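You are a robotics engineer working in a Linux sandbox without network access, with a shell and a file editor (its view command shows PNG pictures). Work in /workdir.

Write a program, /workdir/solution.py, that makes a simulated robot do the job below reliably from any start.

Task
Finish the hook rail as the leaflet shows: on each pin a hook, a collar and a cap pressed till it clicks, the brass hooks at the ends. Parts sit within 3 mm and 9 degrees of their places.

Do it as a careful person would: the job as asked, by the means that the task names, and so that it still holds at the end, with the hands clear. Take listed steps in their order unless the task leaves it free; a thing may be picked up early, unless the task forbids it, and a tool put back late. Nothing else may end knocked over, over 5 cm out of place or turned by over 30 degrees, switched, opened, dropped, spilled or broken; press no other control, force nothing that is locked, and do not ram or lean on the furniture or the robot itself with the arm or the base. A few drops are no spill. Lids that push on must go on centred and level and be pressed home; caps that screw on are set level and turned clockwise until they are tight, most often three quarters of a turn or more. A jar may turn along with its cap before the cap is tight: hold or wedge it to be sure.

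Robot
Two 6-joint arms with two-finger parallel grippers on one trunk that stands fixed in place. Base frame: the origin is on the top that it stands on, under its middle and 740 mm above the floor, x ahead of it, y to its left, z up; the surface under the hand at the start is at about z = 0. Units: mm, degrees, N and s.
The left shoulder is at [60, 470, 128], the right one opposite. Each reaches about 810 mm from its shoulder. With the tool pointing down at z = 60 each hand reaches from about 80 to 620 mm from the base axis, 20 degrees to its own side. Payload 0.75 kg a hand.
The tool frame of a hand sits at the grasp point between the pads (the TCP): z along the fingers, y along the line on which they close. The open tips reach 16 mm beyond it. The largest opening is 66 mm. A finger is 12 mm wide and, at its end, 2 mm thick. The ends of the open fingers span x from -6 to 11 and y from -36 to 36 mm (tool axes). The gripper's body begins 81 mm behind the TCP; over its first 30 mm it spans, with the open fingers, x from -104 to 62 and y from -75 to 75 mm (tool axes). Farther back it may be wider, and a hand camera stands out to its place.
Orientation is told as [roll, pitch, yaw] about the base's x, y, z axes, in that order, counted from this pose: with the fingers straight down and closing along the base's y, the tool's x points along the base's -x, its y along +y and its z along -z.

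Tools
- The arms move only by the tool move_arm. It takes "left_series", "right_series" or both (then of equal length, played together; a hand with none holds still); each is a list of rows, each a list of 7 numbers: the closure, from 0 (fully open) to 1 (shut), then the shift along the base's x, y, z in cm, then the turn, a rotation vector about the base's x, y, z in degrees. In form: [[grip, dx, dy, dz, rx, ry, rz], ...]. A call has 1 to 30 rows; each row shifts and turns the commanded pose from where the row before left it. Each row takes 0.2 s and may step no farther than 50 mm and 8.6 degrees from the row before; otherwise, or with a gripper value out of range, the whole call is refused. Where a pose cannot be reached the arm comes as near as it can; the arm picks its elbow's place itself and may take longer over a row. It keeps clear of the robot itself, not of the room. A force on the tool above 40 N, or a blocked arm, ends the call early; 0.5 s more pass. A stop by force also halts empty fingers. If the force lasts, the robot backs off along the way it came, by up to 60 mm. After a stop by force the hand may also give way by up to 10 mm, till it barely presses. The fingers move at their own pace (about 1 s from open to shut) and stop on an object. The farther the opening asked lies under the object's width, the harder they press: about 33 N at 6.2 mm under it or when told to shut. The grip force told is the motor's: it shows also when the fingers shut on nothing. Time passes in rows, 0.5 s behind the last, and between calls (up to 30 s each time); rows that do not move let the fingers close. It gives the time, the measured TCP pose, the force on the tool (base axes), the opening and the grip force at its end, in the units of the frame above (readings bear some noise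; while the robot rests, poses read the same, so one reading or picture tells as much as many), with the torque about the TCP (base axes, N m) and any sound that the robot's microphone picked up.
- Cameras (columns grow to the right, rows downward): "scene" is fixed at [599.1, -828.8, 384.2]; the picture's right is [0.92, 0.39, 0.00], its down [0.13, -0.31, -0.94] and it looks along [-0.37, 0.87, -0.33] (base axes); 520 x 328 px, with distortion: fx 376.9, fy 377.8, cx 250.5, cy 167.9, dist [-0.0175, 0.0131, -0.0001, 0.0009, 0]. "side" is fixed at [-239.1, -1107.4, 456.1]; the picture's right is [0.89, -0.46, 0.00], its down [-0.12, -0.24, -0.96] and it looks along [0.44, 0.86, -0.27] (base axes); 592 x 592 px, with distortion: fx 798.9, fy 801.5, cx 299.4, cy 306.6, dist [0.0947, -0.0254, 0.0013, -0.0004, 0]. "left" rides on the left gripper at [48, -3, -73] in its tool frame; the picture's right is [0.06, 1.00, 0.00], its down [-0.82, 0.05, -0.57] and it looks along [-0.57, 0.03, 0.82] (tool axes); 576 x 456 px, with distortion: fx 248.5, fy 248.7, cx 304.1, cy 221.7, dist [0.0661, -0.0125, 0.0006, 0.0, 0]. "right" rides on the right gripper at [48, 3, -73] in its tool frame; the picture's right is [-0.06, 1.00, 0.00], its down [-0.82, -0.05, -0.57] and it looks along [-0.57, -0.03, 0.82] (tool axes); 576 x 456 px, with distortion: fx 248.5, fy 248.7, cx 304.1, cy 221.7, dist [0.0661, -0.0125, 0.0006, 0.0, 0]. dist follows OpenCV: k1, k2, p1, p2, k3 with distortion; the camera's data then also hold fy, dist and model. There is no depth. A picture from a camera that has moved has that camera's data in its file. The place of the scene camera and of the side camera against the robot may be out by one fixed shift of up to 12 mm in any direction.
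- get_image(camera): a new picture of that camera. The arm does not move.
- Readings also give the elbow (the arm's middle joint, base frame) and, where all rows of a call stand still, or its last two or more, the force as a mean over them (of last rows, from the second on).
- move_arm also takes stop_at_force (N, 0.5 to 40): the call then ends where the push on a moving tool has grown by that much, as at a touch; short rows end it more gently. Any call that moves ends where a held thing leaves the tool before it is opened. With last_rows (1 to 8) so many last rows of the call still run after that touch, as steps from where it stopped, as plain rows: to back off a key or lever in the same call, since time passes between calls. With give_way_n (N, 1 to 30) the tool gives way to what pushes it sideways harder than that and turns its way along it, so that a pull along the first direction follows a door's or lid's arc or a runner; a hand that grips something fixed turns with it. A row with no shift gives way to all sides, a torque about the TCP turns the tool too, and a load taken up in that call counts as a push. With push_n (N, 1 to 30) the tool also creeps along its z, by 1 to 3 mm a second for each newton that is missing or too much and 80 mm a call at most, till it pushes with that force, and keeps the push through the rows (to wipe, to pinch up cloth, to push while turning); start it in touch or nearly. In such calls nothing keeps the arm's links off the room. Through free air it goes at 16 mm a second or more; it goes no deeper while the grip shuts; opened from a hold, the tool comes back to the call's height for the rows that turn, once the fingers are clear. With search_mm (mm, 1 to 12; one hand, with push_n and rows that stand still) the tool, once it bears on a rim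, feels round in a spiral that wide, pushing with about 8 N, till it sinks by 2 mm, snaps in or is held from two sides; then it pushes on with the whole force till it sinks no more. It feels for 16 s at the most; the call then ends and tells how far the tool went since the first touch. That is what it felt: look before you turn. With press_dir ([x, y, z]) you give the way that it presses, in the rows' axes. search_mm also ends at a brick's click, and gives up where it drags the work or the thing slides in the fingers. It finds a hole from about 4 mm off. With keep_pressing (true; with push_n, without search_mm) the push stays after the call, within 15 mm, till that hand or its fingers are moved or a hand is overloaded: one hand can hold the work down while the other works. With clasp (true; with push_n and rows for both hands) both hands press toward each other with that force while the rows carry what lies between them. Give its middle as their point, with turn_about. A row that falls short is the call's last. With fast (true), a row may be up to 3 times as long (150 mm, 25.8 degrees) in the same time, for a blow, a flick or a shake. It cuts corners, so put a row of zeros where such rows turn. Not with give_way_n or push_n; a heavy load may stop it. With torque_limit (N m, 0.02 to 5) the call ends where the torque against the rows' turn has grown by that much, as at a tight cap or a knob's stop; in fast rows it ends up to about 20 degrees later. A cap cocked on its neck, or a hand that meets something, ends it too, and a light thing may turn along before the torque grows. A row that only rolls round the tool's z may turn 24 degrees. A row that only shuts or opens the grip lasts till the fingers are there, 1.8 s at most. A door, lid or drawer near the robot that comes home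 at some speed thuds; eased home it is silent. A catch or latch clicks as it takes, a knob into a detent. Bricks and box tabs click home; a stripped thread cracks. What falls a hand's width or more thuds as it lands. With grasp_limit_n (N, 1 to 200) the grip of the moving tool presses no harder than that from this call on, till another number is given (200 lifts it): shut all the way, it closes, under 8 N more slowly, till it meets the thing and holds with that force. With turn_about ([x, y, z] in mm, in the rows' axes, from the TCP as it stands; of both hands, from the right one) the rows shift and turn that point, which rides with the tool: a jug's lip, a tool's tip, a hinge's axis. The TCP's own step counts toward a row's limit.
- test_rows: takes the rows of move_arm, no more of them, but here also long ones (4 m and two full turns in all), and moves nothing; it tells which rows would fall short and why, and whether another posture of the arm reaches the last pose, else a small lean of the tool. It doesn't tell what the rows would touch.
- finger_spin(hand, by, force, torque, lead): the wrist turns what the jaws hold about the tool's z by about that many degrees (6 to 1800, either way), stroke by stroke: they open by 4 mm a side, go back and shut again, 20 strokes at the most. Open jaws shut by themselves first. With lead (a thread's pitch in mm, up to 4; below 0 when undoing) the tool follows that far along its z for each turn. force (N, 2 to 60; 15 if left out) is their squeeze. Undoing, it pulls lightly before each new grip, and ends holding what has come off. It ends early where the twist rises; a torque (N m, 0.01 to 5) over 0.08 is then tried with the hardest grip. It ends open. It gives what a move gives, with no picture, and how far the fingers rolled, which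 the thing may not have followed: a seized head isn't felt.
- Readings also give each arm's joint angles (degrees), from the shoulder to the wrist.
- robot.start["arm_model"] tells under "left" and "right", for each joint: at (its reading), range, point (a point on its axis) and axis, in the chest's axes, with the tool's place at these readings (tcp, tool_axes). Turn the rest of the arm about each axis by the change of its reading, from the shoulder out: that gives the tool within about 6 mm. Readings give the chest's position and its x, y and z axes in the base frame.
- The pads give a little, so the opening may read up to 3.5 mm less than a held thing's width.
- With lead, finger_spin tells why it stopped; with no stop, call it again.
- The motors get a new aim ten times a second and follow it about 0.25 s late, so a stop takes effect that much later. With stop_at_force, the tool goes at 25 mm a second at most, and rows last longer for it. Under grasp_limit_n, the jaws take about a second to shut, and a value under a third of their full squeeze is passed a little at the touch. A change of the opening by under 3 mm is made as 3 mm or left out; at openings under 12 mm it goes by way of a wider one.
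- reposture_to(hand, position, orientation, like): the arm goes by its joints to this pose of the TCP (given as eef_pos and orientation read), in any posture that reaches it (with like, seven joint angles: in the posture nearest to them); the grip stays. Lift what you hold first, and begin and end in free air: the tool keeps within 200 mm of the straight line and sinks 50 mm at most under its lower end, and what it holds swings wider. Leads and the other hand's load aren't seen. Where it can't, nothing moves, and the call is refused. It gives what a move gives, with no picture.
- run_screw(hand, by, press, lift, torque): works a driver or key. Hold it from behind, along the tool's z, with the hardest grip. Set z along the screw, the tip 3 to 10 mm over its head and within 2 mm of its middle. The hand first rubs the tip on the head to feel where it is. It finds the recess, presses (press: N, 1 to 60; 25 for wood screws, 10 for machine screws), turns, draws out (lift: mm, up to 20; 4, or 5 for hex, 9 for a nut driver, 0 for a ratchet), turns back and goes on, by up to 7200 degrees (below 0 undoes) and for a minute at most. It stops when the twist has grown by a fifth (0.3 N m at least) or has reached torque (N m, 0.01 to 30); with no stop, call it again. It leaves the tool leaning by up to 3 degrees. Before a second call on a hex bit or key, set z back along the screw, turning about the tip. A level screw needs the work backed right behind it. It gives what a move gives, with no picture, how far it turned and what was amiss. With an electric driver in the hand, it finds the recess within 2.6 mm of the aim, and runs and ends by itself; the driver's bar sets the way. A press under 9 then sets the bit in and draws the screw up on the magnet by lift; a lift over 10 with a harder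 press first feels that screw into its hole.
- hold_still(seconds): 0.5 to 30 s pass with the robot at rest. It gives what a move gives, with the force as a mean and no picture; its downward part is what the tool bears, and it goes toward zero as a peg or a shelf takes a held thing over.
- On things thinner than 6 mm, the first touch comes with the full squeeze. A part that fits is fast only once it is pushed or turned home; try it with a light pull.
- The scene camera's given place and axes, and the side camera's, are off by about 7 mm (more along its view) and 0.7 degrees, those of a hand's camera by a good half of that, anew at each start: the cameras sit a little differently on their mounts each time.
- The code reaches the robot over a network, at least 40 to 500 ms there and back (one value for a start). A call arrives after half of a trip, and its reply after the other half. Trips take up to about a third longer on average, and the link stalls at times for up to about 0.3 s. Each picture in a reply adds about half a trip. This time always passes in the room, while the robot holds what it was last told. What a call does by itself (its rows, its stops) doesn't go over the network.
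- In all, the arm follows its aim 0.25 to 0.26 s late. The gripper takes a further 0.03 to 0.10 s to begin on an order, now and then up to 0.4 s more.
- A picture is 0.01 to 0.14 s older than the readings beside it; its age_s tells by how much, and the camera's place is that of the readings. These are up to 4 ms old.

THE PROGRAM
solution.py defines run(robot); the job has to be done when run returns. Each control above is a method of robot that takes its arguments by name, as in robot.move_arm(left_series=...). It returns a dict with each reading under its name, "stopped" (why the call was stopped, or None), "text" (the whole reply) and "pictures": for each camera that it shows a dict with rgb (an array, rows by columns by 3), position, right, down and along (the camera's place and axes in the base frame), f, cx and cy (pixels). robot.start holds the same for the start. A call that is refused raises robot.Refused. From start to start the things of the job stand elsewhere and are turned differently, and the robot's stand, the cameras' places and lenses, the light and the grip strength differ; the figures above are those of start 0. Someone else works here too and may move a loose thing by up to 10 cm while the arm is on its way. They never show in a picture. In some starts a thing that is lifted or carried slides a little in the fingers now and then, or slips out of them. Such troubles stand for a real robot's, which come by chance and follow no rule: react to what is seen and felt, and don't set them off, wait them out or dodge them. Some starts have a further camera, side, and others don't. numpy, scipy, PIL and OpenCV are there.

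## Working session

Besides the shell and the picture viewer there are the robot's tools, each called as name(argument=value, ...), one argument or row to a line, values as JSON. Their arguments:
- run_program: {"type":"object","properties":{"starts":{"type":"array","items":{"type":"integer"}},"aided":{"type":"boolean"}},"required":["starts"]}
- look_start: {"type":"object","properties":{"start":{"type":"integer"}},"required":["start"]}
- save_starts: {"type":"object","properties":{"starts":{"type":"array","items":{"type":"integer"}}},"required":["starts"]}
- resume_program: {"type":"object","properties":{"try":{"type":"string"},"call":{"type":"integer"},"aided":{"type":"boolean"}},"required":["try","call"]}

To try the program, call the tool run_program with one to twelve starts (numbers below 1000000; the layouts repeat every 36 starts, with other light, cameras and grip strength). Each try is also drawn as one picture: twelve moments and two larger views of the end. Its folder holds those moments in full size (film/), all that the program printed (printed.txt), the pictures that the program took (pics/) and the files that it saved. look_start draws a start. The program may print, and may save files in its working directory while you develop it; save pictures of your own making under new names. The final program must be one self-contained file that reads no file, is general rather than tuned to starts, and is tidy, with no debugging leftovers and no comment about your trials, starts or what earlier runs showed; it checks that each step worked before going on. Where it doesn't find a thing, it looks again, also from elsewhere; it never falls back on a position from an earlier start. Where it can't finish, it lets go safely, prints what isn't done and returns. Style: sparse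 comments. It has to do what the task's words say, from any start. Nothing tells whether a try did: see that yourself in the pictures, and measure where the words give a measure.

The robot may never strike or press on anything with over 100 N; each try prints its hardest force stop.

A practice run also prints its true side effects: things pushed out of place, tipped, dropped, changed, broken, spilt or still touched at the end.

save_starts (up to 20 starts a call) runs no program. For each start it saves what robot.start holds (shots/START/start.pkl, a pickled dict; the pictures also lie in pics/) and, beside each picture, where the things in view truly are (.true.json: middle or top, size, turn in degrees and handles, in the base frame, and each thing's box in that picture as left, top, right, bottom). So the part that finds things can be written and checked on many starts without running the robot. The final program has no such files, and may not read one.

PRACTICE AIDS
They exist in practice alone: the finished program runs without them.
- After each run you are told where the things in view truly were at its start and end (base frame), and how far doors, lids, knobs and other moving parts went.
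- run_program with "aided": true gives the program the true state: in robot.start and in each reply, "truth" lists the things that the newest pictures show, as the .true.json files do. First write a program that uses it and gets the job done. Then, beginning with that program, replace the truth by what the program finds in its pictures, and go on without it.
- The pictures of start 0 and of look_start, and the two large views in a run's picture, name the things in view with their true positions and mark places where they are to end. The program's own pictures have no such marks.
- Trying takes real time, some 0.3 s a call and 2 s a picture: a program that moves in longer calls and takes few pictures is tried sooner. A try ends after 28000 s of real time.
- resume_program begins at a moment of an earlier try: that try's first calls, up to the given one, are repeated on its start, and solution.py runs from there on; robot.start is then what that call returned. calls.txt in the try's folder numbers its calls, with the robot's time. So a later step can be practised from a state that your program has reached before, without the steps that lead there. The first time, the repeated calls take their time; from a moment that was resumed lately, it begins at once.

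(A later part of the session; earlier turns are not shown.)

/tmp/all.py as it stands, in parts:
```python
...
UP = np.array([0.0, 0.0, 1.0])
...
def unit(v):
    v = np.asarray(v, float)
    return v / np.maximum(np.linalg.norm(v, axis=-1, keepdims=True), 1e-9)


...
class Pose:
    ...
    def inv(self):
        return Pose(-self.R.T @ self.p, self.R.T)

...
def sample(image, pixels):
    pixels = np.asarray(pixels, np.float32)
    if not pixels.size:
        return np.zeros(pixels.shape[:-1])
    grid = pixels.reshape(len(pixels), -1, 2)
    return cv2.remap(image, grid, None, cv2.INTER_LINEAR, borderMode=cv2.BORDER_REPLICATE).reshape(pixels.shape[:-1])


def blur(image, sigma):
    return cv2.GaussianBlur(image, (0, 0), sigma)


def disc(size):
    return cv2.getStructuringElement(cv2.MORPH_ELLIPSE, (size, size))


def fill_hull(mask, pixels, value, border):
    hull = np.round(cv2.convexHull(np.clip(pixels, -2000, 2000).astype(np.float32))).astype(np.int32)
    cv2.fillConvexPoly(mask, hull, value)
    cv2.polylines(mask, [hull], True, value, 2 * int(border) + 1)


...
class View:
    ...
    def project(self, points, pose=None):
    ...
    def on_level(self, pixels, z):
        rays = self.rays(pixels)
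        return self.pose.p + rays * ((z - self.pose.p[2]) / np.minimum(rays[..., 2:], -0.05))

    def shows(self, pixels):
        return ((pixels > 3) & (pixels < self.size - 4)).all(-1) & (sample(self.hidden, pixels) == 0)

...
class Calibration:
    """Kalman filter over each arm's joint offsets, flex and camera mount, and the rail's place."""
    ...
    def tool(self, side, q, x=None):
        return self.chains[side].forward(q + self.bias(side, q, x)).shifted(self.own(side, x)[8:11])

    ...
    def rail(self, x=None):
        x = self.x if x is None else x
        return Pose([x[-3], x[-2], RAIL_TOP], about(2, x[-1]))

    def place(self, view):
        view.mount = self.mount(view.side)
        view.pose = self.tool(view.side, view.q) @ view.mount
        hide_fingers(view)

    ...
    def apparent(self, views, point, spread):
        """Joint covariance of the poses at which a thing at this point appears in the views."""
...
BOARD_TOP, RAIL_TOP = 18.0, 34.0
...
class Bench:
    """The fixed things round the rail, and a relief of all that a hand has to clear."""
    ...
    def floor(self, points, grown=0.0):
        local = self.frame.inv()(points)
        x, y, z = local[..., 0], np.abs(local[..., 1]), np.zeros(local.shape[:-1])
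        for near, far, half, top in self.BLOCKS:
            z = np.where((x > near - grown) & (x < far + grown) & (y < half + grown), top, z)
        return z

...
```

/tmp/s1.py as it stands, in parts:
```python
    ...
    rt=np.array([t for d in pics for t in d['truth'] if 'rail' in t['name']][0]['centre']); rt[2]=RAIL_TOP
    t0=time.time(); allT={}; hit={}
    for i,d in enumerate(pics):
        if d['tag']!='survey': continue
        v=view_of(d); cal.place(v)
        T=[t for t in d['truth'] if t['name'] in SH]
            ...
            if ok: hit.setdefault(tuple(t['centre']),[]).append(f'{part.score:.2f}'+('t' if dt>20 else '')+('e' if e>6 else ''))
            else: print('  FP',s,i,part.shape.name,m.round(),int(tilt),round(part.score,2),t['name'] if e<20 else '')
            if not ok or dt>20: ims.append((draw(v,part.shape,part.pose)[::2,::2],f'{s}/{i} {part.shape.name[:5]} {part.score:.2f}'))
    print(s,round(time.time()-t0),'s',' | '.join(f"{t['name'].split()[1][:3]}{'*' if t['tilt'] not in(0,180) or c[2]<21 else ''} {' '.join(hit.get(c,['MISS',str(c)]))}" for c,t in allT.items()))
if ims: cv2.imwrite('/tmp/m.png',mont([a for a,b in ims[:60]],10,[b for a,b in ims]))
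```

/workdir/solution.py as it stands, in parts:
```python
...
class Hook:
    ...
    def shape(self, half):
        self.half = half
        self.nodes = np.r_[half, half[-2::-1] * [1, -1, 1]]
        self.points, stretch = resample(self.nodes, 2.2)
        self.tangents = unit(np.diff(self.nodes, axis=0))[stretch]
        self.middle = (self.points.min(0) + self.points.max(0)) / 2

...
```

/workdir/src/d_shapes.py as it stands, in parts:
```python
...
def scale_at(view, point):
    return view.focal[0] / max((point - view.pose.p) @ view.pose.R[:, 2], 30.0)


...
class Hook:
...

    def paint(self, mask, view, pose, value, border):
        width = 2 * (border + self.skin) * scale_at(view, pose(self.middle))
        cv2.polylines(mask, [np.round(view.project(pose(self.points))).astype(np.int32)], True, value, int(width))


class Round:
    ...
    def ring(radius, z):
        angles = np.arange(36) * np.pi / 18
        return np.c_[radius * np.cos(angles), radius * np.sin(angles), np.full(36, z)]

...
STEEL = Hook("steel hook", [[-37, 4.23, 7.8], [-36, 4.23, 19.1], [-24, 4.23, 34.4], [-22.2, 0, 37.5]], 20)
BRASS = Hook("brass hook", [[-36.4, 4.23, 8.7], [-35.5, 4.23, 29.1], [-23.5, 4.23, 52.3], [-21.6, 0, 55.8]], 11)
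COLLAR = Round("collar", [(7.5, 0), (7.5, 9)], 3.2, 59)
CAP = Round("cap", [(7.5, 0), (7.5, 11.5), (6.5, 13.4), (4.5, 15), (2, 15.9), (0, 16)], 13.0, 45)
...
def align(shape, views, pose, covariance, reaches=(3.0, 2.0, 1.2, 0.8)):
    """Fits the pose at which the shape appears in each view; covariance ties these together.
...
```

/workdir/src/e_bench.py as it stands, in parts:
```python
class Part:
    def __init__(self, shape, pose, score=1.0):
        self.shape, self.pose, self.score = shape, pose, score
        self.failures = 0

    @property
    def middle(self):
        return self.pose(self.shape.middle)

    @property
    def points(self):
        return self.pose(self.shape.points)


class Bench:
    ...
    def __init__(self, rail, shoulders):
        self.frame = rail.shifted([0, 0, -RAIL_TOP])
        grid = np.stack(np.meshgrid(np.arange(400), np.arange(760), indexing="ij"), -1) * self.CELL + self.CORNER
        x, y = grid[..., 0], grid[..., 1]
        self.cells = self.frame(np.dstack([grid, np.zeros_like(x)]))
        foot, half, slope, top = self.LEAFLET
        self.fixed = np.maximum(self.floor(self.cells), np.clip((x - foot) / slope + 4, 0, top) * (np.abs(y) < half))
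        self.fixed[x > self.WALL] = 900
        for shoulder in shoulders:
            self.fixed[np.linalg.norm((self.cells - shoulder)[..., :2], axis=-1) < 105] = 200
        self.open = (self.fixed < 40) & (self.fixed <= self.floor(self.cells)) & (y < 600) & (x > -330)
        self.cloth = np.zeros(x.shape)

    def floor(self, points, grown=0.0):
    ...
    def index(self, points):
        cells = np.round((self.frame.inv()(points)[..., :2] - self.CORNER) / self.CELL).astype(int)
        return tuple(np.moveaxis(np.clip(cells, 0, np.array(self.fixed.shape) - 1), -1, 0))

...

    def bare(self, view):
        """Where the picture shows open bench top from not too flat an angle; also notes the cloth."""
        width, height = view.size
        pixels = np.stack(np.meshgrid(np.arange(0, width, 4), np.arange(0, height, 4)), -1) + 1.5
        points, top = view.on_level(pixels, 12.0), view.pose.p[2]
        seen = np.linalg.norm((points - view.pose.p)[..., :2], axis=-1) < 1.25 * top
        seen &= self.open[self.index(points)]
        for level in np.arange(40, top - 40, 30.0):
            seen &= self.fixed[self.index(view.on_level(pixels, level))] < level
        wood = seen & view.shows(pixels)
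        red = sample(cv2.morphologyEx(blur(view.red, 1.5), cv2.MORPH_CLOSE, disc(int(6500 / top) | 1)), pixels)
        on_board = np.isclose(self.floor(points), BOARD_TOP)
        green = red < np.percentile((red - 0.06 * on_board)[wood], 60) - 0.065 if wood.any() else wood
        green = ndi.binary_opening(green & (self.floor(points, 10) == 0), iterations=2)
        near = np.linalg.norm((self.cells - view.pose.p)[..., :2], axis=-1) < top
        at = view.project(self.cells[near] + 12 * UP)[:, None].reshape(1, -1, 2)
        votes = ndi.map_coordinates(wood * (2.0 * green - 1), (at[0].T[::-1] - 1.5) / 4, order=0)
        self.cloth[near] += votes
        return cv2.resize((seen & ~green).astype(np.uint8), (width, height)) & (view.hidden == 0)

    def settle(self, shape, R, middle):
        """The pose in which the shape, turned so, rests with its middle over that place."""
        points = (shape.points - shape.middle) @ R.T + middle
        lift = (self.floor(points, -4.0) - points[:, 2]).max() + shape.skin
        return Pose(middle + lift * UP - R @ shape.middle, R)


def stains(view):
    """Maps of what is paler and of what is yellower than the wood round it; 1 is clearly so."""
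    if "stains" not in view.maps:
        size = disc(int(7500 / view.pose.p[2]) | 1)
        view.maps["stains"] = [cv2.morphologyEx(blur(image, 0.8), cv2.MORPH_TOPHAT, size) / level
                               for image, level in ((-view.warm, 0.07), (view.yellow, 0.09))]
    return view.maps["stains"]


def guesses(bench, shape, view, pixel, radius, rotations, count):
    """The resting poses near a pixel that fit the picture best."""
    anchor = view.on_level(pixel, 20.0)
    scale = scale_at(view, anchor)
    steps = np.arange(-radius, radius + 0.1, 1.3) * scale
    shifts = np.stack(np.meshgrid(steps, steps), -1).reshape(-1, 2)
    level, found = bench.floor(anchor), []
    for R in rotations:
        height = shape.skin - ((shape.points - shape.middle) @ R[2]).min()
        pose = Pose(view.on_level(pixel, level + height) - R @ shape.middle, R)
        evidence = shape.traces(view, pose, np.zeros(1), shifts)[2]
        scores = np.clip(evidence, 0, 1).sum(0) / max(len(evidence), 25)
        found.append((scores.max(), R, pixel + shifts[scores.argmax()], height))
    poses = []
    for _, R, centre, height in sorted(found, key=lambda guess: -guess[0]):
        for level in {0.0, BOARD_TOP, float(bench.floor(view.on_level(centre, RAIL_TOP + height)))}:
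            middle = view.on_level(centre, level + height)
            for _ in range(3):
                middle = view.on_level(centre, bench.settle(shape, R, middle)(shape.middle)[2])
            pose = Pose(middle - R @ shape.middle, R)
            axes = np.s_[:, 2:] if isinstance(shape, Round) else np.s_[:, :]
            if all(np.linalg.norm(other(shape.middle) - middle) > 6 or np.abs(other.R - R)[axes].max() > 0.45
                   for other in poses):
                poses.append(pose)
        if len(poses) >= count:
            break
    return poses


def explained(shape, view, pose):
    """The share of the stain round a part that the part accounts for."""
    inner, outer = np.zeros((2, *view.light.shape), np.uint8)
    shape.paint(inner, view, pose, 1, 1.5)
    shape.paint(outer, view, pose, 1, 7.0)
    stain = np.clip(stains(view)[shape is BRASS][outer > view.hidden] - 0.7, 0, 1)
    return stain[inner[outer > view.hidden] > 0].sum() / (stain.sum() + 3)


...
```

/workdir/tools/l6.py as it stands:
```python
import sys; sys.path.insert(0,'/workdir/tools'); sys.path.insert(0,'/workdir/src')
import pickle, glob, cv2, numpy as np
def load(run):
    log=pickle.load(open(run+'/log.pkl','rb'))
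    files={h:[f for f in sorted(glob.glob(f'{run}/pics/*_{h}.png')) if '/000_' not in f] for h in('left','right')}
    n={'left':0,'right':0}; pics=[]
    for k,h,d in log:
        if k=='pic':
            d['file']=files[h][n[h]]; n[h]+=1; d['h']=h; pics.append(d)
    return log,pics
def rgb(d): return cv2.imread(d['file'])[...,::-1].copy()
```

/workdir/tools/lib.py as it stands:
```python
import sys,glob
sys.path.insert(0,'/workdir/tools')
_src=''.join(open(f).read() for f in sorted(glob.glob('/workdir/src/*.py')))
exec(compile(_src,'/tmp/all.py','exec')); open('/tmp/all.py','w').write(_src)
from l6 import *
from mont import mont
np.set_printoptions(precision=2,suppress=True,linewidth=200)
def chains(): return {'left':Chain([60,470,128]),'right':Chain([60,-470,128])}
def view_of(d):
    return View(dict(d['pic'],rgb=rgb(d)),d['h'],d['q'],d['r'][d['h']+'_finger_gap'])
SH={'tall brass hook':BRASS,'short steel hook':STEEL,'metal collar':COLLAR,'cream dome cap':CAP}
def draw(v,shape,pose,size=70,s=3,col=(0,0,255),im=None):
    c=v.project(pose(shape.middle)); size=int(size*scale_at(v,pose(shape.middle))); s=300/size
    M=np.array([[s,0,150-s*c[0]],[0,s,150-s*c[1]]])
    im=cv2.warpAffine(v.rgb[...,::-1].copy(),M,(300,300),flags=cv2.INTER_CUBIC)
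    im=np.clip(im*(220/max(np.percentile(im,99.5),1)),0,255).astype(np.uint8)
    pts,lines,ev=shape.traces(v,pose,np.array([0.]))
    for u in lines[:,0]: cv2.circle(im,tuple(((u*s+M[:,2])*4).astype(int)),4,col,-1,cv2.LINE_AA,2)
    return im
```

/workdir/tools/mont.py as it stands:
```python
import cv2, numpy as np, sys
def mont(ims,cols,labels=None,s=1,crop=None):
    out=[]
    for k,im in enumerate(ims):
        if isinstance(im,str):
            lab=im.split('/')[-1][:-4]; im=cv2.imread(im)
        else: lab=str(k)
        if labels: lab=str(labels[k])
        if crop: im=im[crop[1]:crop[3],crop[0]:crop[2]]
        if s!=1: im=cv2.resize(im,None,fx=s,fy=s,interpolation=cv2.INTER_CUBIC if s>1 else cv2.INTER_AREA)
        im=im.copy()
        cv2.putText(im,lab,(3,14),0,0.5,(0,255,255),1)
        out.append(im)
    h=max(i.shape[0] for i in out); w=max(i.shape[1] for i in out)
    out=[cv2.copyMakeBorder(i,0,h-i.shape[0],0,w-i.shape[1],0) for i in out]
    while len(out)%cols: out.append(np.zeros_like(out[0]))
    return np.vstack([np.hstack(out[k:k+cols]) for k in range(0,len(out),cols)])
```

```bash
cd /workdir; cat > /tmp/s3.py <<'EOF'
import sys; sys.path.insert(0,'/workdir/tools')
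from lib import *
CAL=pickle.load(open('/tmp/cal.pkl','rb')); ims=[]
for s,i in ((3,28),(18,28),(22,28),(3,11),(18,10)):
    run=f'runs/006_start{s}'
    log,pics=load('/workdir/'+run); cal=Calibration(chains()); cal.x,cal.P=CAL[run]
    bench=Bench(cal.rail(),[c.shoulder for c in cal.chains.values()])
    v=view_of(pics[i]); cal.place(v)
    px=np.stack(np.meshgrid(np.arange(576),np.arange(456)),-1); P=v.on_level(px,18.)
    m=(bench.floor(P,-10)==18)&(v.hidden==0); r0,y0=np.median(v.red[m]),np.median(v.yellow[m])
    t=(bench.floor(P,20)==0)&(v.hidden==0)&(v.bright>np.median(v.bright[m])+.2)
    g=(v.red<r0-.15)&(v.hidden==0)
    print(s,i,'table %.3f %.3f'%(np.median(v.red[t])-r0,np.median(v.yellow[t])-y0),'green',np.percentile(v.red[g]-r0,[10,50,90]),np.percentile(v.yellow[g]-y0,[10,50,90]))
    red,yel=blur(v.red,1)-r0,blur(v.yellow,1)-y0
    grey=np.clip(np.minimum((-red-0.055)/0.035,(-yel-0.015)/0.03),0,1)
    green=(red<-0.135)&(yel>-0.035)
    ims+=[v.rgb[...,::-1].astype(np.uint8),np.dstack([grey*255,np.maximum(grey,green)*255,grey*255]).astype(np.uint8)]
cv2.imwrite('/tmp/m.png',mont(ims,4,s=0.65))
EOF
python /tmp/s3.py
```

```text
3 28 table -0.059 0.010 green [-0.24 -0.21 -0.16] [-0.02  0.03  0.05]
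18 28 table -0.064 0.005 green [-0.23 -0.2  -0.16] [-0.03  0.01  0.04]
22 28 table -0.059 0.014 green [-0.22 -0.16 -0.15] [-0.01 -0.    0.06]
3 11 table -0.066 -0.011 green [-0.16 -0.15 -0.15] [-0.03 -0.03 -0.01]
18 10 table -0.069 -0.017 green [-0.19 -0.16 -0.15] [-0.05 -0.03  0.  ]
```

View /tmp/m.png

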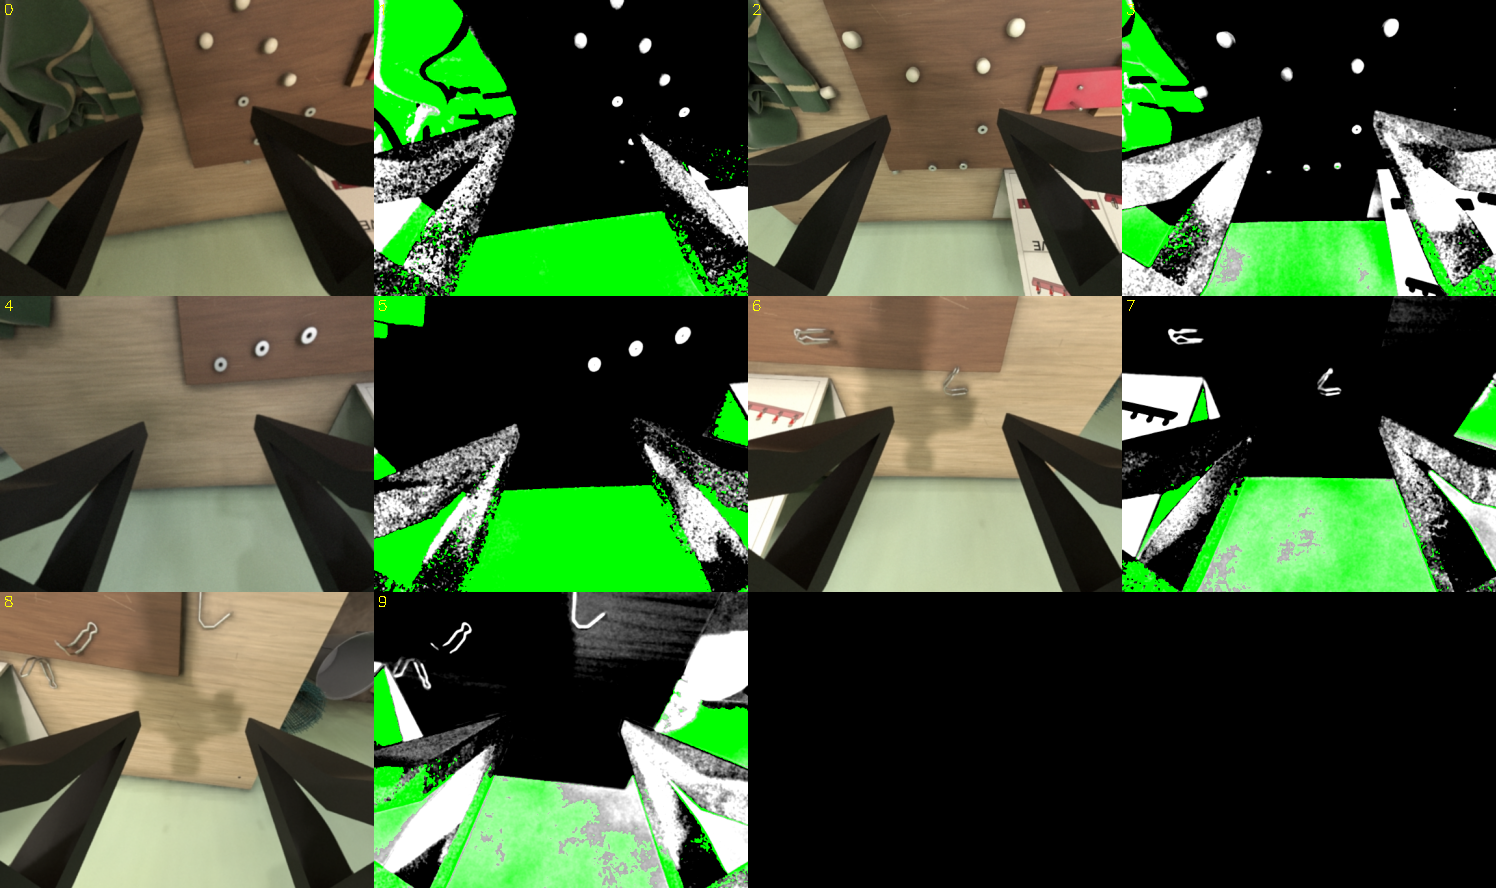

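```bash
cd /workdir; python - <<'EOF'
import re
p='src/e_bench.py'; s=open(p).read()
a=s.index('    def bare(self, view):'); b=s.index('    def settle(')
s=s[:a]+'''    def study(self, view):
        """Marks in a view the open bench top and what is greyer or yellower than its wood."""
        width, height = view.size
        pixels = np.stack(np.meshgrid(np.arange(0, width, 4), np.arange(0, height, 4)), -1) + 1.5
        points, top = view.on_level(pixels, 12.0), view.pose.p[2]
        seen = np.linalg.norm((points - view.pose.p)[..., :2], axis=-1) < 1.25 * top
        seen &= self.open[self.index(points)]
        for level in np.arange(40, top - 40, 30.0):
            seen &= self.fixed[self.index(view.on_level(pixels, level))] < level
        shown, red, yellow = seen & view.shows(pixels), blur(view.red, 0.8), blur(view.yellow, 0.8)
        board = shown & (self.floor(points, -15.0) == BOARD_TOP) & (self.floor(points, 25.0) == BOARD_TOP)
        if board.sum() > 1000 or view.side not in self.tint:
            self.tint[view.side] = [np.median(sample(image, pixels)[board]) for image in (red, yellow)]
        red, yellow = red - self.tint[view.side][0], yellow - self.tint[view.side][1]
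        view.grey = np.clip(np.minimum((-red - 0.055) / 0.035, (-yellow - 0.015) / 0.03), 0, 1)
        view.bluish = -red
        size = disc(int(7500 / top) | 1)
        pale, golden = (cv2.morphologyEx(image, cv2.MORPH_TOPHAT, size) for image in (-blur(view.warm, 0.8), yellow))
        view.stains = np.minimum(pale / 0.07, 2.5 * view.grey), np.minimum(golden / 0.09, yellow / 0.07)
        green = sample(((red < -0.135) & (yellow > -0.035)).astype(np.float32), pixels) > 0.9
        green = ndi.binary_opening(green & (self.floor(points, 10.0) == 0), iterations=2)
        green = ndi.binary_closing(np.pad(green, 4, "edge"), iterations=4)[4:-4, 4:-4]
        near = np.linalg.norm((self.cells - view.pose.p)[..., :2], axis=-1) < top
        at = (view.project(self.cells[near] + 12 * UP).T[::-1] - 1.5) / 4
        self.cloth[near] += ndi.map_coordinates(shown * (2.0 * green - 1), at, order=0)
        view.free = cv2.resize((seen & ~green).astype(np.uint8), (width, height)) & (view.hidden == 0)
        return view

'''+s[b:]
s=s.replace("        self.cloth = np.zeros(x.shape)\n","        self.cloth, self.tint = np.zeros(x.shape), {}\n")
a=s.index('def stains(view):'); b=s.index('def guesses(')
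s=s[:a]+s[b:]
a=s.index('def explained(')
s=s[:a]+'''def likeness(shape, view, pose):
    """How well a part accounts for the stain round it, and has the colour of its kind."""
    inner, outer = np.zeros((2, *view.light.shape), np.uint8)
    shape.paint(inner, view, pose, 1, 1.5)
    shape.paint(outer, view, pose, 1, 7.0 if isinstance(shape, Hook) else 12.0)
    stain = np.clip(view.stains[shape is BRASS][outer > view.hidden] - 0.7, 0, 1)
    explained = stain[inner[outer > view.hidden] > 0].sum() / (stain.sum() + 3)
    return (0.4 + 0.6 * explained) * shape.looks(view, pose)


def rate(calibration, shape, views, pose, loose=False):
    """The part as it appears in the last view, scored by how well the views bear it out."""
    spread = np.r_[4, 4, 4, 0.25, 0.25, 0.25] if loose else np.r_[4, 4, 0.4, 0.02, 0.02, 0.2]
    poses, shares, protest = align(shape, views, pose, calibration.apparent(views, pose(shape.middle), spread))
    shares *= [likeness(shape, view, seen) for view, seen in zip(views, poses)]
    return Part(shape, poses[-1], shares.mean() - 0.004 * protest - 0.08 * loose - 0.06 * (pose.R[2, 2] < 0.9))


def spot_parts(calibration, bench, view, ignored):
    """All parts that one picture shows, apart from the ignored ones."""
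    free, found = view.free.copy(), []
    for part in ignored:
        part.shape.paint(free, view, part.pose, 0, 4.0)
    for stain, shapes in zip(view.stains, ((STEEL, COLLAR, CAP), (BRASS,))):
        mask = free & (stain > 1)
        for _ in range(12):
            labels, count = ndi.label(cv2.dilate(mask, disc(int(1600 / view.pose.p[2]) | 1)))
            if not count:
                break
            blob = labels == np.bincount(labels[mask > 0]).argmax()
            pixels = np.argwhere(blob & (mask > 0))[:, ::-1]
            pixel = (pixels.min(0) + pixels.max(0)) / 2
            scale = scale_at(view, view.on_level(pixel, 20.0))
            area, extent = len(pixels) / scale ** 2, np.ptp(pixels, axis=0).max() / scale
            if area < 20:
                break
            parts = [rate(calibration, shape, [view], pose) for shape in shapes if extent < 110
                     for pose in guesses(bench, shape, view, pixel,
                                         22 if isinstance(shape, Hook) else max(6, extent / 2), shape.resting, 3)]
            best = max(parts, key=lambda part: part.score, default=None)
            if best and best.score > 0.25:
                found.append(best)
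                best.shape.paint(mask, view, best.pose, 0, 5.0)
            if mask[blob].sum() > 0.8 * len(pixels):
                mask[blob] = 0
    return found
'''
s=s.replace("        found.append((scores.max(), R,","        found.append((scores.max() + 0.2 * isinstance(shape, Round) * (R[2, 2] > 0.9), R,")
open(p,'w').write(s)

p='src/d_shapes.py'; s=open(p).read()
s=s.replace('''    def paint(self, mask, view, pose, value, border):
        width =''','''    def looks(self, view, pose):
        colour = view.stains[1] if self is BRASS else view.grey
        pixels = view.project(pose(self.points))
        return min(np.clip(sample(colour, pixels[view.shows(pixels)]), 0, 1).sum() / 12, 1.0)

    def paint(self, mask, view, pose, value, border):
        width =''')
s=s.replace('''    def paint(self, mask, view, pose, value, border):
        fill_hull''','''    def looks(self, view, pose):
        """Grey inside, cream or metal by its kind, and with no hole where none should show."""
        facing = unit(view.pose.p - pose(self.middle)) @ pose.R[:, 2]
        face = not self.domed and abs(pose.R[2, 2]) > 0.7
        cloud = self.ring(7.5, self.height * (facing > 0)) if face else self.points
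        inside = np.zeros(view.light.shape, np.uint8)
        pixels = view.project(pose(cloud))
        fill_hull(inside, 0.8 * pixels + 0.2 * pixels.mean(0), 1, 0)
        inside = inside > view.hidden
        if inside.sum() < 15:
            return 0.0
        fill = min(view.grey[inside].mean() / (0.7 if self.domed or face else 0.5), 1.0)
        metal = np.clip((np.percentile(view.bluish[inside], 80) - 0.1) / 0.035, 0, 1)
        size = 2 * int(3.5 * scale_at(view, pose.p)) + 3
        if ("holes", size) not in view.maps:
            view.maps["holes", size] = cv2.morphologyEx(view.bright, cv2.MORPH_BLACKHAT, disc(size))
        hole = np.clip(view.maps["holes", size][inside].max() / 0.3 - 1, 0, 1)
        solid = facing > -0.4 if self.domed else abs(facing) < 0.4
        return fill * (1 - 0.2 * (metal if self.domed else 1 - metal)) * (1 - 0.35 * hole * solid)

    def paint(self, mask, view, pose, value, border):
        fill_hull''')
open(p,'w').write(s)
s=open('/tmp/s1.py').read()
s=s.replace("v=view_of(d); cal.place(v)","v=view_of(d); cal.place(v); bench.study(v)")
s=s.replace("else: print('  FP',s,i,part.shape.name,m.round(),int(tilt),round(part.score,2),t['name'] if e<20 else '')","else: fps.append(f\"{i}:{part.shape.name[:3]}{part.score:.2f}\"+('@'+t['name'].split()[1][:3] if e<25 else ''))")
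s=s.replace("allT={}; hit={}","allT={}; hit={}; fps=[]").replace("if ims: cv2.imwrite('/tmp/m.png'","    print('   FP',*fps)\nif ims: cv2.imwrite('/tmp/m%s.png'%sys.argv[1]")
open('/tmp/s1.py','w').write(s)
EOF
export OMP_NUM_THREADS=1; (python /tmp/s1.py 3 18 22 9 5 > /tmp/o1 2>&1 & python /tmp/s1.py 6 30 35 19 26 > /tmp/o2 2>&1; wait); cat /tmp/o1 /tmp/o2 | sed 's/0\.//g'
```

```text
3 57 s bra 91 72 90 | col* 86 82 84 88 91 | ste 41 58 60 | col 83 81 83 73 79 | ste* 41te | col* 28t 58 48t 52t | ste 40 40 65 58 | col 85 78 80 | bra 70 95 89 | col 79 81 | dom 85 74 63 | dom 90 86 66 | dom 89 86 90 | dom 84 | dom 88 91 66
   FP 7:col38@ste 8:col28@ste 9:col30@ste 10:cap35 26:cap40 27:col34 27:col28 27:cap45
18 50 s bra 90 67 90 | col 91 91 86 92 94 | ste* 33 83 33 | col 93 91 90 93 90 | ste 42 53 81 85 84 | col* 31te 31t 58t 58 70 | ste* 46 30 31 | col 89 88 | bra 68 95 88 | col 88 90 | dom 92 92 91 | dom 91 88 92 | dom* 60 71t 80 | dom 90 90 | dom 92 91 91
   FP 7:col31@ste 7:cap36 8:cap39@ste 8:col30@ste 12:cap31@ste 27:cap37 28:cap38
22 45 s bra 93 75 93 | col 77 76 63 76 | ste 37 75 59 91 | col 73 74 62 68 74 | ste 59 58 78 | col 73 74 65 77 76 | ste 43 76 73 77 | col 74 | bra 84 93 92 | col 70 75t | dom 83 83 78 | dom 87 89 91 | dom 94 94 90 | dom MISS (175.0, -286.0, 26.0) | dom 89 88 88
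   FP 7:cap34 8:col42@ste 25:cap36 29:cap65@col 30:cap25@col
9 46 s bra 92 73 93 | col 89 88 76 84 | ste 35 74 79 77 | col 88 88 87 78 80 | ste 63 82 78 | col* 40 30 42 47 | ste 63 73e 56 41te 39te 43te | col 88 | bra 65 96 95 | col 88 77 82 | dom 92 85 85 | dom 93 93 89 | dom* 55 87t 64 | dom 93 82 77 | dom* 72 84
   FP 24:cap37
5 55 s bra 91 67 91 | col* 90 90 88 93 93 | ste 42 40 37 72 79 55 | col 83 81 50t 60 83 79 | ste 48 74 60 71 | col 81 84 75 76 79 | ste* 32te 49te | col 83 79 81 | bra 61 93 89 | col 80 76 | dom 68 90 67 | dom 86 86 80 | dom 88 89 | dom 79 88 | dom 89 88 82
   FP 7:cap33 7:cap35 8:col29 9:col48@ste 10:col26 11:col28 11:col26 26:cap37 27:col26
6 62 s bra 87 71 91 | col 93 77 85 85 91 | ste 33 28e 69 68 64 | col* 92 80 63 91 85 66 | ste 30 39 98 25te 30te 68 | col 92 63 82 94 92 | ste* 26 | col 93 95 85 | bra 68 89 87 | col* 28 26 | dom 58 98 81 | dom 63 93 78 | dom 97 97 84 | dom 99 98 72 | dom 97 98 98
   FP 7:col33@ste 7:cap29 8:col34@ste 10:col29@ste 11:col30 26:cap39 27:cap51 28:col26
30 48 s bra 95 73 91 | col 93 91 82 84 93 | ste* 30 | col 93 89 84 85 88 96 | ste 68 85 67 | col 92 92 78 91 90 | ste* 30 | col 91 90 86 | bra 67 93 89 | col 91 93 44 52 34 | dom 94 79 58 | dom 69 77 65 | dom* 79 56 | dom 97 89 57 | dom 97 98 84
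   FP 7:col30@ste 10:col27@ste 11:col30@ste 11:col38 29:col32
35 53 s bra 89 62 92 | col 94 92 85 89 97 | ste* 32 | col 93 92 92 89 91 97 | ste 72e 63 62 | col* 34t 31t 37t | ste 55 75e | col 94 95 83 85 | bra 78 92 | col 91 94 81 87 49 | dom 94 97 70 | dom 76 96 60e | dom 98 84 | dom 97 69 | dom 97 97 97
   FP 7:col28@ste 7:col42@ste 8:col45@ste 8:cap28@ste 9:bra49@bra 26:cap38 28:col28
19 55 s bra 92 67 91 | col* 38 37 37 | ste 37 49 66 64 48 | col 79 69 83 | ste 56 52 70 | col* 27 55 56 53 | ste 44 33 58 63 76 | col 81 82 77 | bra 69 93 91 | col 81 82 82 | dom 89 88 85 | dom 90 92 84 | dom 91 90 88 | dom 91 71 | dom 92 93 96
   FP 7:cap36 10:cap39 11:col33 24:cap39 25:cap45 25:col28 27:cap51@col 28:col40
26 53 s bra 88 69 91 | col 81 77 69 76 76 | ste 76 54 | col 78 80 68 79 | ste* 29 | col 80 79 68 82 76 | ste 57 68 | col 78 79 | bra 74 93 87 | col 83 78 79 | dom 91 88 68 | dom 88 89 73 | dom 90 89 91 | dom 91 81 76 | dom 90 90 90
   FP 7:cap32 8:col36 9:col35@ste 10:col31@ste 10:cap35 10:cap26 26:cap40 28:col28 30:cap74@col
```

View /tmp/m6.png

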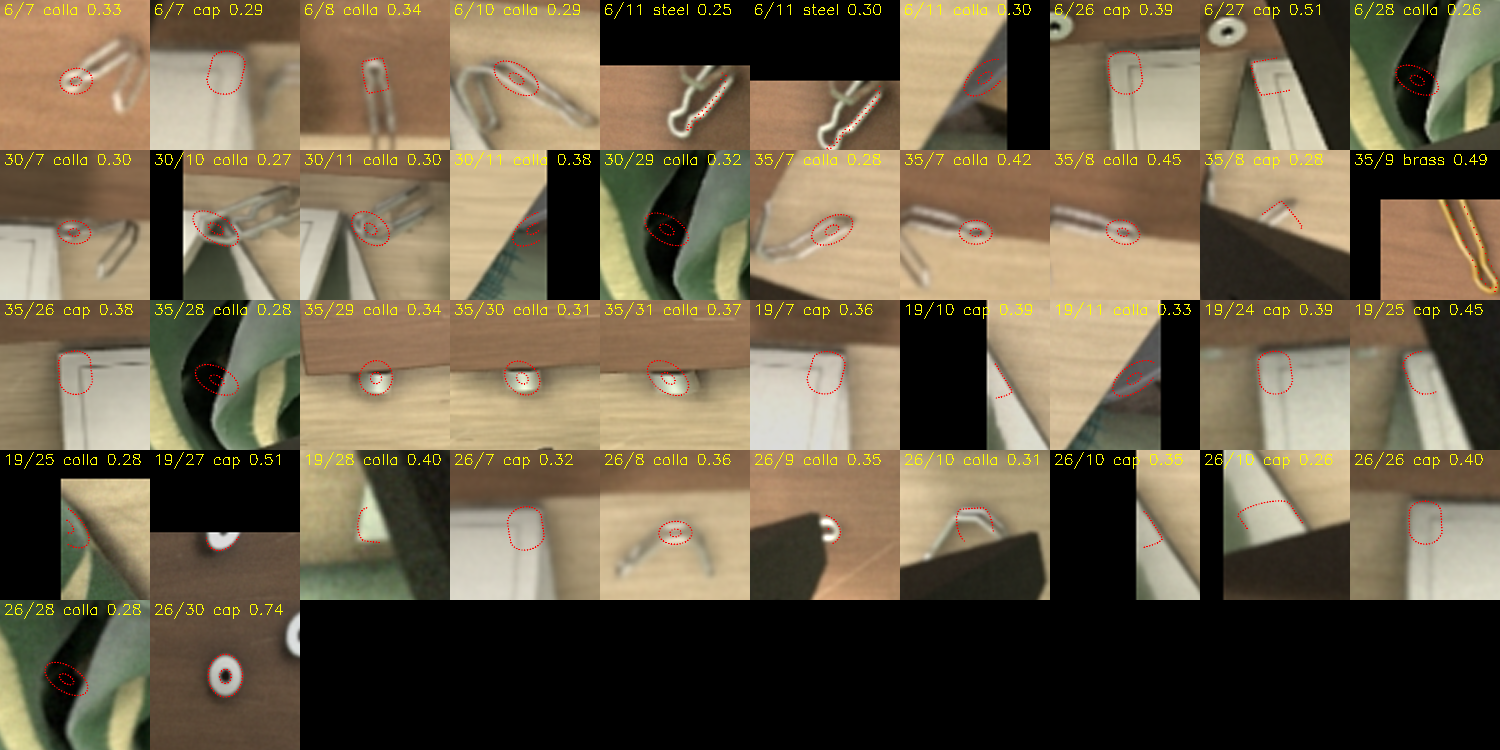

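```bash
cd /workdir; python - <<'EOF'
import sys; sys.path.insert(0,'tools')
from lib import *
for s in (3,5,6,9,18,30,35,19,26,22):
    log,pics=load(f'/workdir/runs/006_start{s}')
    print(s,[(i,d['tag'].split()[1][:3],int(d['r'][d['h']+'_eef_pos'][2])) for i,d in enumerate(pics) if d['tag'] not in('rail','survey')])
print(pics[-1].keys(), pics[-1]['truth'][0])
EOF
sed -n 1,60p /tmp/exp0.py 2>/dev/null | grep -n "tag\|look" | head
```

```text
3 [(13, 'bra', 117), (14, 'ste', 117), (15, 'ste', 78), (16, 'ste', 78), (17, 'ste', 113), (18, 'bra', 120), (32, 'col', 78), (33, 'col', 79), (34, 'col', 81), (35, 'col', 78), (36, 'col', 82), (37, 'col', 78), (38, 'dom', 81), (39, 'dom', 80), (40, 'dom', 82), (41, 'dom', 80)]
5 [(13, 'bra', 116), (14, 'ste', 114), (15, 'ste', 115), (16, 'ste', 98), (17, 'ste', 99), (18, 'bra', 117), (32, 'col', 74), (33, 'col', 84), (34, 'col', 81), (35, 'col', 79), (36, 'col', 79), (37, 'col', 79), (38, 'col', 80), (39, 'col', 81), (40, 'dom', 80), (41, 'dom', 81)]
6 [(13, 'bra', 114), (14, 'ste', 112), (15, 'ste', 112), (16, 'ste', 84), (17, 'ste', 77), (18, 'bra', 116), (32, 'col', 79), (33, 'col', 78), (34, 'col', 83), (35, 'col', 82), (36, 'col', 84), (37, 'col', 79), (38, 'col', 83), (39, 'col', 83), (40, 'dom', 81), (41, 'dom', 82), (42, 'dom', 82), (43, 'dom', 82), (44, 'dom', 82), (45, 'dom', 81)]
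9 [(13, 'ste', 110), (14, 'ste', 113), (15, 'ste', 111), (16, 'bra', 113), (29, 'col', 83), (30, 'col', 82), (31, 'col', 83), (32, 'col', 82), (33, 'dom', 81), (34, 'dom', 80), (35, 'dom', 82), (36, 'dom', 81), (37, 'dom', 83), (38, 'dom', 82), (39, 'dom', 82), (40, 'dom', 82), (41, 'dom', 83), (42, 'dom', 83)]
18 [(13, 'bra', 113), (14, 'ste', 77), (15, 'ste', 80), (16, 'ste', 111), (17, 'ste', 81), (18, 'ste', 80), (19, 'bra', 115), (33, 'col', 81), (34, 'col', 78), (35, 'col', 77), (36, 'col', 78), (37, 'col', 81), (38, 'col', 82), (39, 'dom', 83), (40, 'dom', 84), (41, 'dom', 82), (42, 'dom', 85), (43, 'dom', 81), (44, 'dom', 84), (45, 'dom', 81), (46, 'dom', 82), (47, 'dom', 81), (48, 'dom', 84)]
30 [(13, 'bra', 117), (14, 'ste', 83), (15, 'ste', 83), (16, 'ste', 115), (17, 'ste', 78), (18, 'ste', 76), (19, 'bra', 119), (33, 'col', 82), (34, 'col', 75), (35, 'col', 85), (36, 'col', 80), (37, 'col', 82), (38, 'col', 77), (39, 'dom', 84), (40, 'dom', 81), (41, 'dom', 82), (42, 'dom', 83), (43, 'dom', 83), (44, 'dom', 77)]
35 [(13, 'bra', 115), (14, 'ste', 84), (15, 'ste', 80), (16, 'ste', 112), (17, 'ste', 113), (18, 'bra', 116), (32, 'col', 80), (33, 'col', 78), (34, 'col', 79), (35, 'col', 80), (36, 'dom', 80), (37, 'dom', 81), (38, 'dom', 81), (39, 'dom', 81), (40, 'dom', 82), (41, 'dom', 82)]
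19 [(13, 'bra', 116), (14, 'ste', 110), (15, 'ste', 110), (16, 'bra', 115), (30, 'col', 81), (31, 'col', 80), (32, 'col', 80), (33, 'col', 81), (34, 'col', 80), (35, 'col', 80), (36, 'col', 81), (37, 'col', 80), (38, 'dom', 78), (39, 'dom', 80), (40, 'dom', 81), (41, 'dom', 80)]
26 [(13, 'bra', 116), (14, 'ste', 113), (15, 'ste', 73), (16, 'ste', 75), (17, 'ste', 111), (18, 'bra', 117), (32, 'col', 80), (33, 'col', 79), (34, 'col', 79), (35, 'col', 81), (36, 'dom', 80), (37, 'dom', 83), (38, 'dom', 83), (39, 'dom', 79)]
22 [(13, 'bra', 117), (14, 'ste', 112), (15, 'ste', 117), (16, 'ste', 110), (17, 'bra', 116), (31, 'col', 80), (32, 'col', 80), (33, 'col', 80), (34, 'col', 77), (35, 'dom', 79), (36, 'dom', 82)]
dict_keys(['pic', 'q', 'r', 'truth', 'tag', 'file', 'h']) {'name': 'tall brass hook', 'centre': [259.0, 310.0, 47.0], 'size': [13.0, 45.0, 59.0], 'yaw': -90.0, 'tilt': 0, 'foot_top_z': [18.0, 76.0]}
```

```bash
cd /workdir; python - <<'EOF'
p='src/e_bench.py'; s=open(p).read()
s=s.replace("""        self.open = (self.fixed < 40) & (self.fixed <= self.floor(self.cells)) & (y < 600) & (x > -330)
""","""        self.open = ndi.binary_erosion((self.fixed <= self.floor(self.cells)) & (y < 600), iterations=2)
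""")
s=s.replace("        view.free = cv2.resize(","        view.dim = np.median(sample(view.bright, pixels)[shown]) - 0.5 if shown.any() else 0.0\n        view.free = cv2.resize(")
s=s.replace("""    stain = np.clip(view.stains[shape is BRASS][outer > view.hidden] - 0.7, 0, 1)
""","""    stain = view.stains[shape is BRASS]
    if isinstance(shape, Round):
        stain = np.maximum(stain, 1.7 * view.grey * view.free)
    stain = np.clip(stain[outer > view.hidden] - 0.7, 0, 1)
""")
s+='''

def identify(calibration, bench, views, hint):
    """The part that the views show where the hinted one is thought to lie, however it rests."""
    shapes = (BRASS,) if hint.shape is BRASS else (STEEL, COLLAR, CAP)
    parts = []
    for loose in (False, True):
        for shape in shapes:
            radius = 22 if isinstance(shape, Hook) else 9
            for view in views:
                poses = guesses(bench, shape, view, view.project(hint.middle), radius,
                                shape.leaning if loose else shape.resting, 6)
                parts += [rate(calibration, shape, views, pose, loose) for pose in poses]
        best = max(parts, key=lambda part: part.rank)
        if best.score > 0.7:
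            break
    return best
'''
s=s.replace('''    @property
    def points(self):
        return self.pose(self.shape.points)
''','''    @property
    def points(self):
        return self.pose(self.shape.points)

    @property
    def rank(self):
        return self.score * (1.25 if isinstance(self.shape, Hook) else 1.0)
''')
s=s.replace("key=lambda part: part.score, default=None","key=lambda part: part.rank, default=None")
open(p,'w').write(s)
p='src/d_shapes.py'; s=open(p).read()
s=s.replace("        if inside.sum() < 15:\n","        if inside.sum() < 15 or np.percentile(view.bright[inside], 80) < view.dim:\n")
open(p,'w').write(s)
EOF
cat > /tmp/s4.py <<'EOF'
import sys; sys.path.insert(0,'/workdir/tools')
from lib import *
import time
CAL=pickle.load(open('/tmp/cal.pkl','rb')); ims=[]
def edges(v,bench,im,M):
    pass
for s in sys.argv[1:]:
    run=f'runs/006_start{s}'
    log,pics=load('/workdir/'+run); cal=Calibration(chains()); cal.x,cal.P=CAL[run]
    bench=Bench(cal.rail(),[c.shoulder for c in cal.chains.values()])
    rt=np.array([t for d in pics for t in d['truth'] if 'rail' in t['name']][0]['centre']); rt[2]=RAIL_TOP
    groups={}
    for i,d in enumerate(pics):
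        v=view_of(d); cal.place(v)
        if d['tag']=='survey' and d['h'] not in bench.tint: bench.study(v)
        if d['tag'] in('rail','survey'): continue
        T=[t for t in d['truth'] if t['name']==d['tag']]
        if not T: continue
        tp=cal.tool(d['h'],d['q']).p
        t=min(T,key=lambda t:np.linalg.norm((t['centre']-tp)[:2]))
        if t['tilt']==0 and t['foot_top_z'][0]>10: continue
        if t['tilt']==180 and t['foot_top_z'][0]>10 and 'collar' in t['name']: continue
        groups.setdefault(tuple(t['centre']),(t,[]))[1].append(bench.study(v))
    for c,(t,vs) in groups.items():
        t0=time.time(); m=cal.rail()(np.array(c)-rt)+[4,-3,0]
        b=identify(cal,bench,vs,Part(COLLAR,Pose(m-COLLAR.middle)))
        tilt=np.degrees(np.arccos(np.clip(b.pose.R[2,2],-1,1)))
        P=b.points; mid=cal.rail().inv()((P.min(0)+P.max(0))/2)+rt
        print(s,t['name'].split()[1],t['tilt'],t['yaw'],c,'->',b.shape.name,'%.2f'%b.score,int(tilt),(mid-c).round(),len(vs),round(time.time()-t0))
        for v in vs[-2:]:
            p=rate(cal,b.shape,[v],b.pose,True).pose if v is not vs[-1] else b.pose
            im=draw(v,b.shape,p,size=80)
            cc=v.project(p(b.shape.middle)); sc=300/int(80*scale_at(v,p(b.shape.middle)))
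            E=np.r_[[[150,y,18] for y in np.arange(-440,440,4.)],[[x,y,18] for x in np.arange(-170,150,4.) for y in(-440,440)]]
            for u in (v.project(bench.frame(E))-cc)*sc+150:
                if np.abs(u).max()<400: cv2.circle(im,tuple(u.astype(int)),1,(255,0,0),-1)
            ims.append((im,f'{s} {b.shape.name[:5]} {b.score:.2f}'))
cv2.imwrite('/tmp/m%s.png'%sys.argv[1],mont([a for a,b in ims],8,[b for a,b in ims],s=0.62))
EOF
export OMP_NUM_THREADS=1; (python /tmp/s4.py 3 18 9 5 > /tmp/o1 2>&1 & python /tmp/s4.py 6 30 35 19 26 > /tmp/o2 2>&1; wait); cat /tmp/o1 /tmp/o2; python -c "
import cv2,numpy as np
cv2.imwrite('/tmp/m.png',np.vstack([cv2.imread('/tmp/m3.png'),cv2.imread('/tmp/m6.png')]))"
```

```text
3 steel 107 -172.0 (532.0, 450.0, 12.0) -> steel hook 0.61 108 [-2. -6.  3.] 2 15
3 collar 180 105.0 (535.0, -224.0, 5.0) -> collar 0.88 0 [ 1.  0. -0.] 2 3
3 collar 90 80.0 (524.0, -272.0, 7.0) -> collar 0.45 0 [-0.  0. -2.] 2 13
18 steel 90 139.0 (437.0, 537.0, 6.0) -> steel hook 0.58 90 [ 2. -1. -0.] 2 14
18 steel 0 -91.0 (541.0, 315.0, 20.0) -> steel hook 0.67 0 [ 0. -0. -1.] 2 13
18 collar 90 96.0 (526.0, -374.0, 7.0) -> collar 0.59 90 [1. 1. 1.] 2 15
18 dome 90 14.0 (361.0, -428.0, 7.0) -> cap 0.73 90 [ 2. -0.  1.] 2 4
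9 collar 90 -87.0 (521.0, -339.0, 7.0) -> collar 0.48 90 [-0.  1. -0.] 2 15
9 dome 159 -35.0 (335.0, -363.0, 8.0) -> cap 0.68 157 [0. 0. 2.] 2 15
9 dome 0 179.0 (280.0, -387.0, 8.0) -> cap 0.81 0 [-0.  1.  1.] 2 4
5 steel 35 -91.0 (535.0, 285.0, 28.0) -> steel hook 0.52 34 [-8. -1. -3.] 2 16
5 collar 180 -141.0 (534.0, -256.0, 5.0) -> collar 0.91 0 [ 2. -0. -0.] 2 3
6 steel 90 163.0 (568.0, 294.0, 6.0) -> steel hook 0.39 90 [-8.  6. -1.] 2 16
6 collar 180 -73.0 (540.0, -248.0, 5.0) -> collar 0.89 0 [ 0.  0. -1.] 2 4
6 collar 90 -177.0 (434.0, -386.0, 7.0) -> collar 0.47 38 [0. 3. 4.] 2 16
30 steel 90 107.0 (361.0, 545.0, 6.0) -> steel hook 0.58 89 [ 8. -7. -1.] 2 15
30 steel 0 -154.0 (534.0, 291.0, 20.0) -> steel hook 0.51 0 [-1.  0. -1.] 2 14
30 dome 88 134.0 (328.0, -423.0, 7.0) -> cap 0.69 89 [ 2. -2.  1.] 2 13
35 steel 90 -53.0 (383.0, 526.0, 6.0) -> steel hook 0.43 89 [ 6. -3. -0.] 2 15
35 collar 90 81.0 (521.0, -349.0, 7.0) -> collar 0.46 38 [-2. -0.  3.] 2 15
19 collar 90 87.0 (520.0, -270.0, 7.0) -> collar 0.55 88 [ 1. -0.  1.] 2 15
19 collar 90 -95.0 (528.0, -467.0, 7.0) -> collar 0.50 89 [1. 1. 1.] 2 13
26 steel 90 18.0 (575.0, 426.0, 6.0) -> steel hook 0.40 90 [-9. -5. -1.] 2 15
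```

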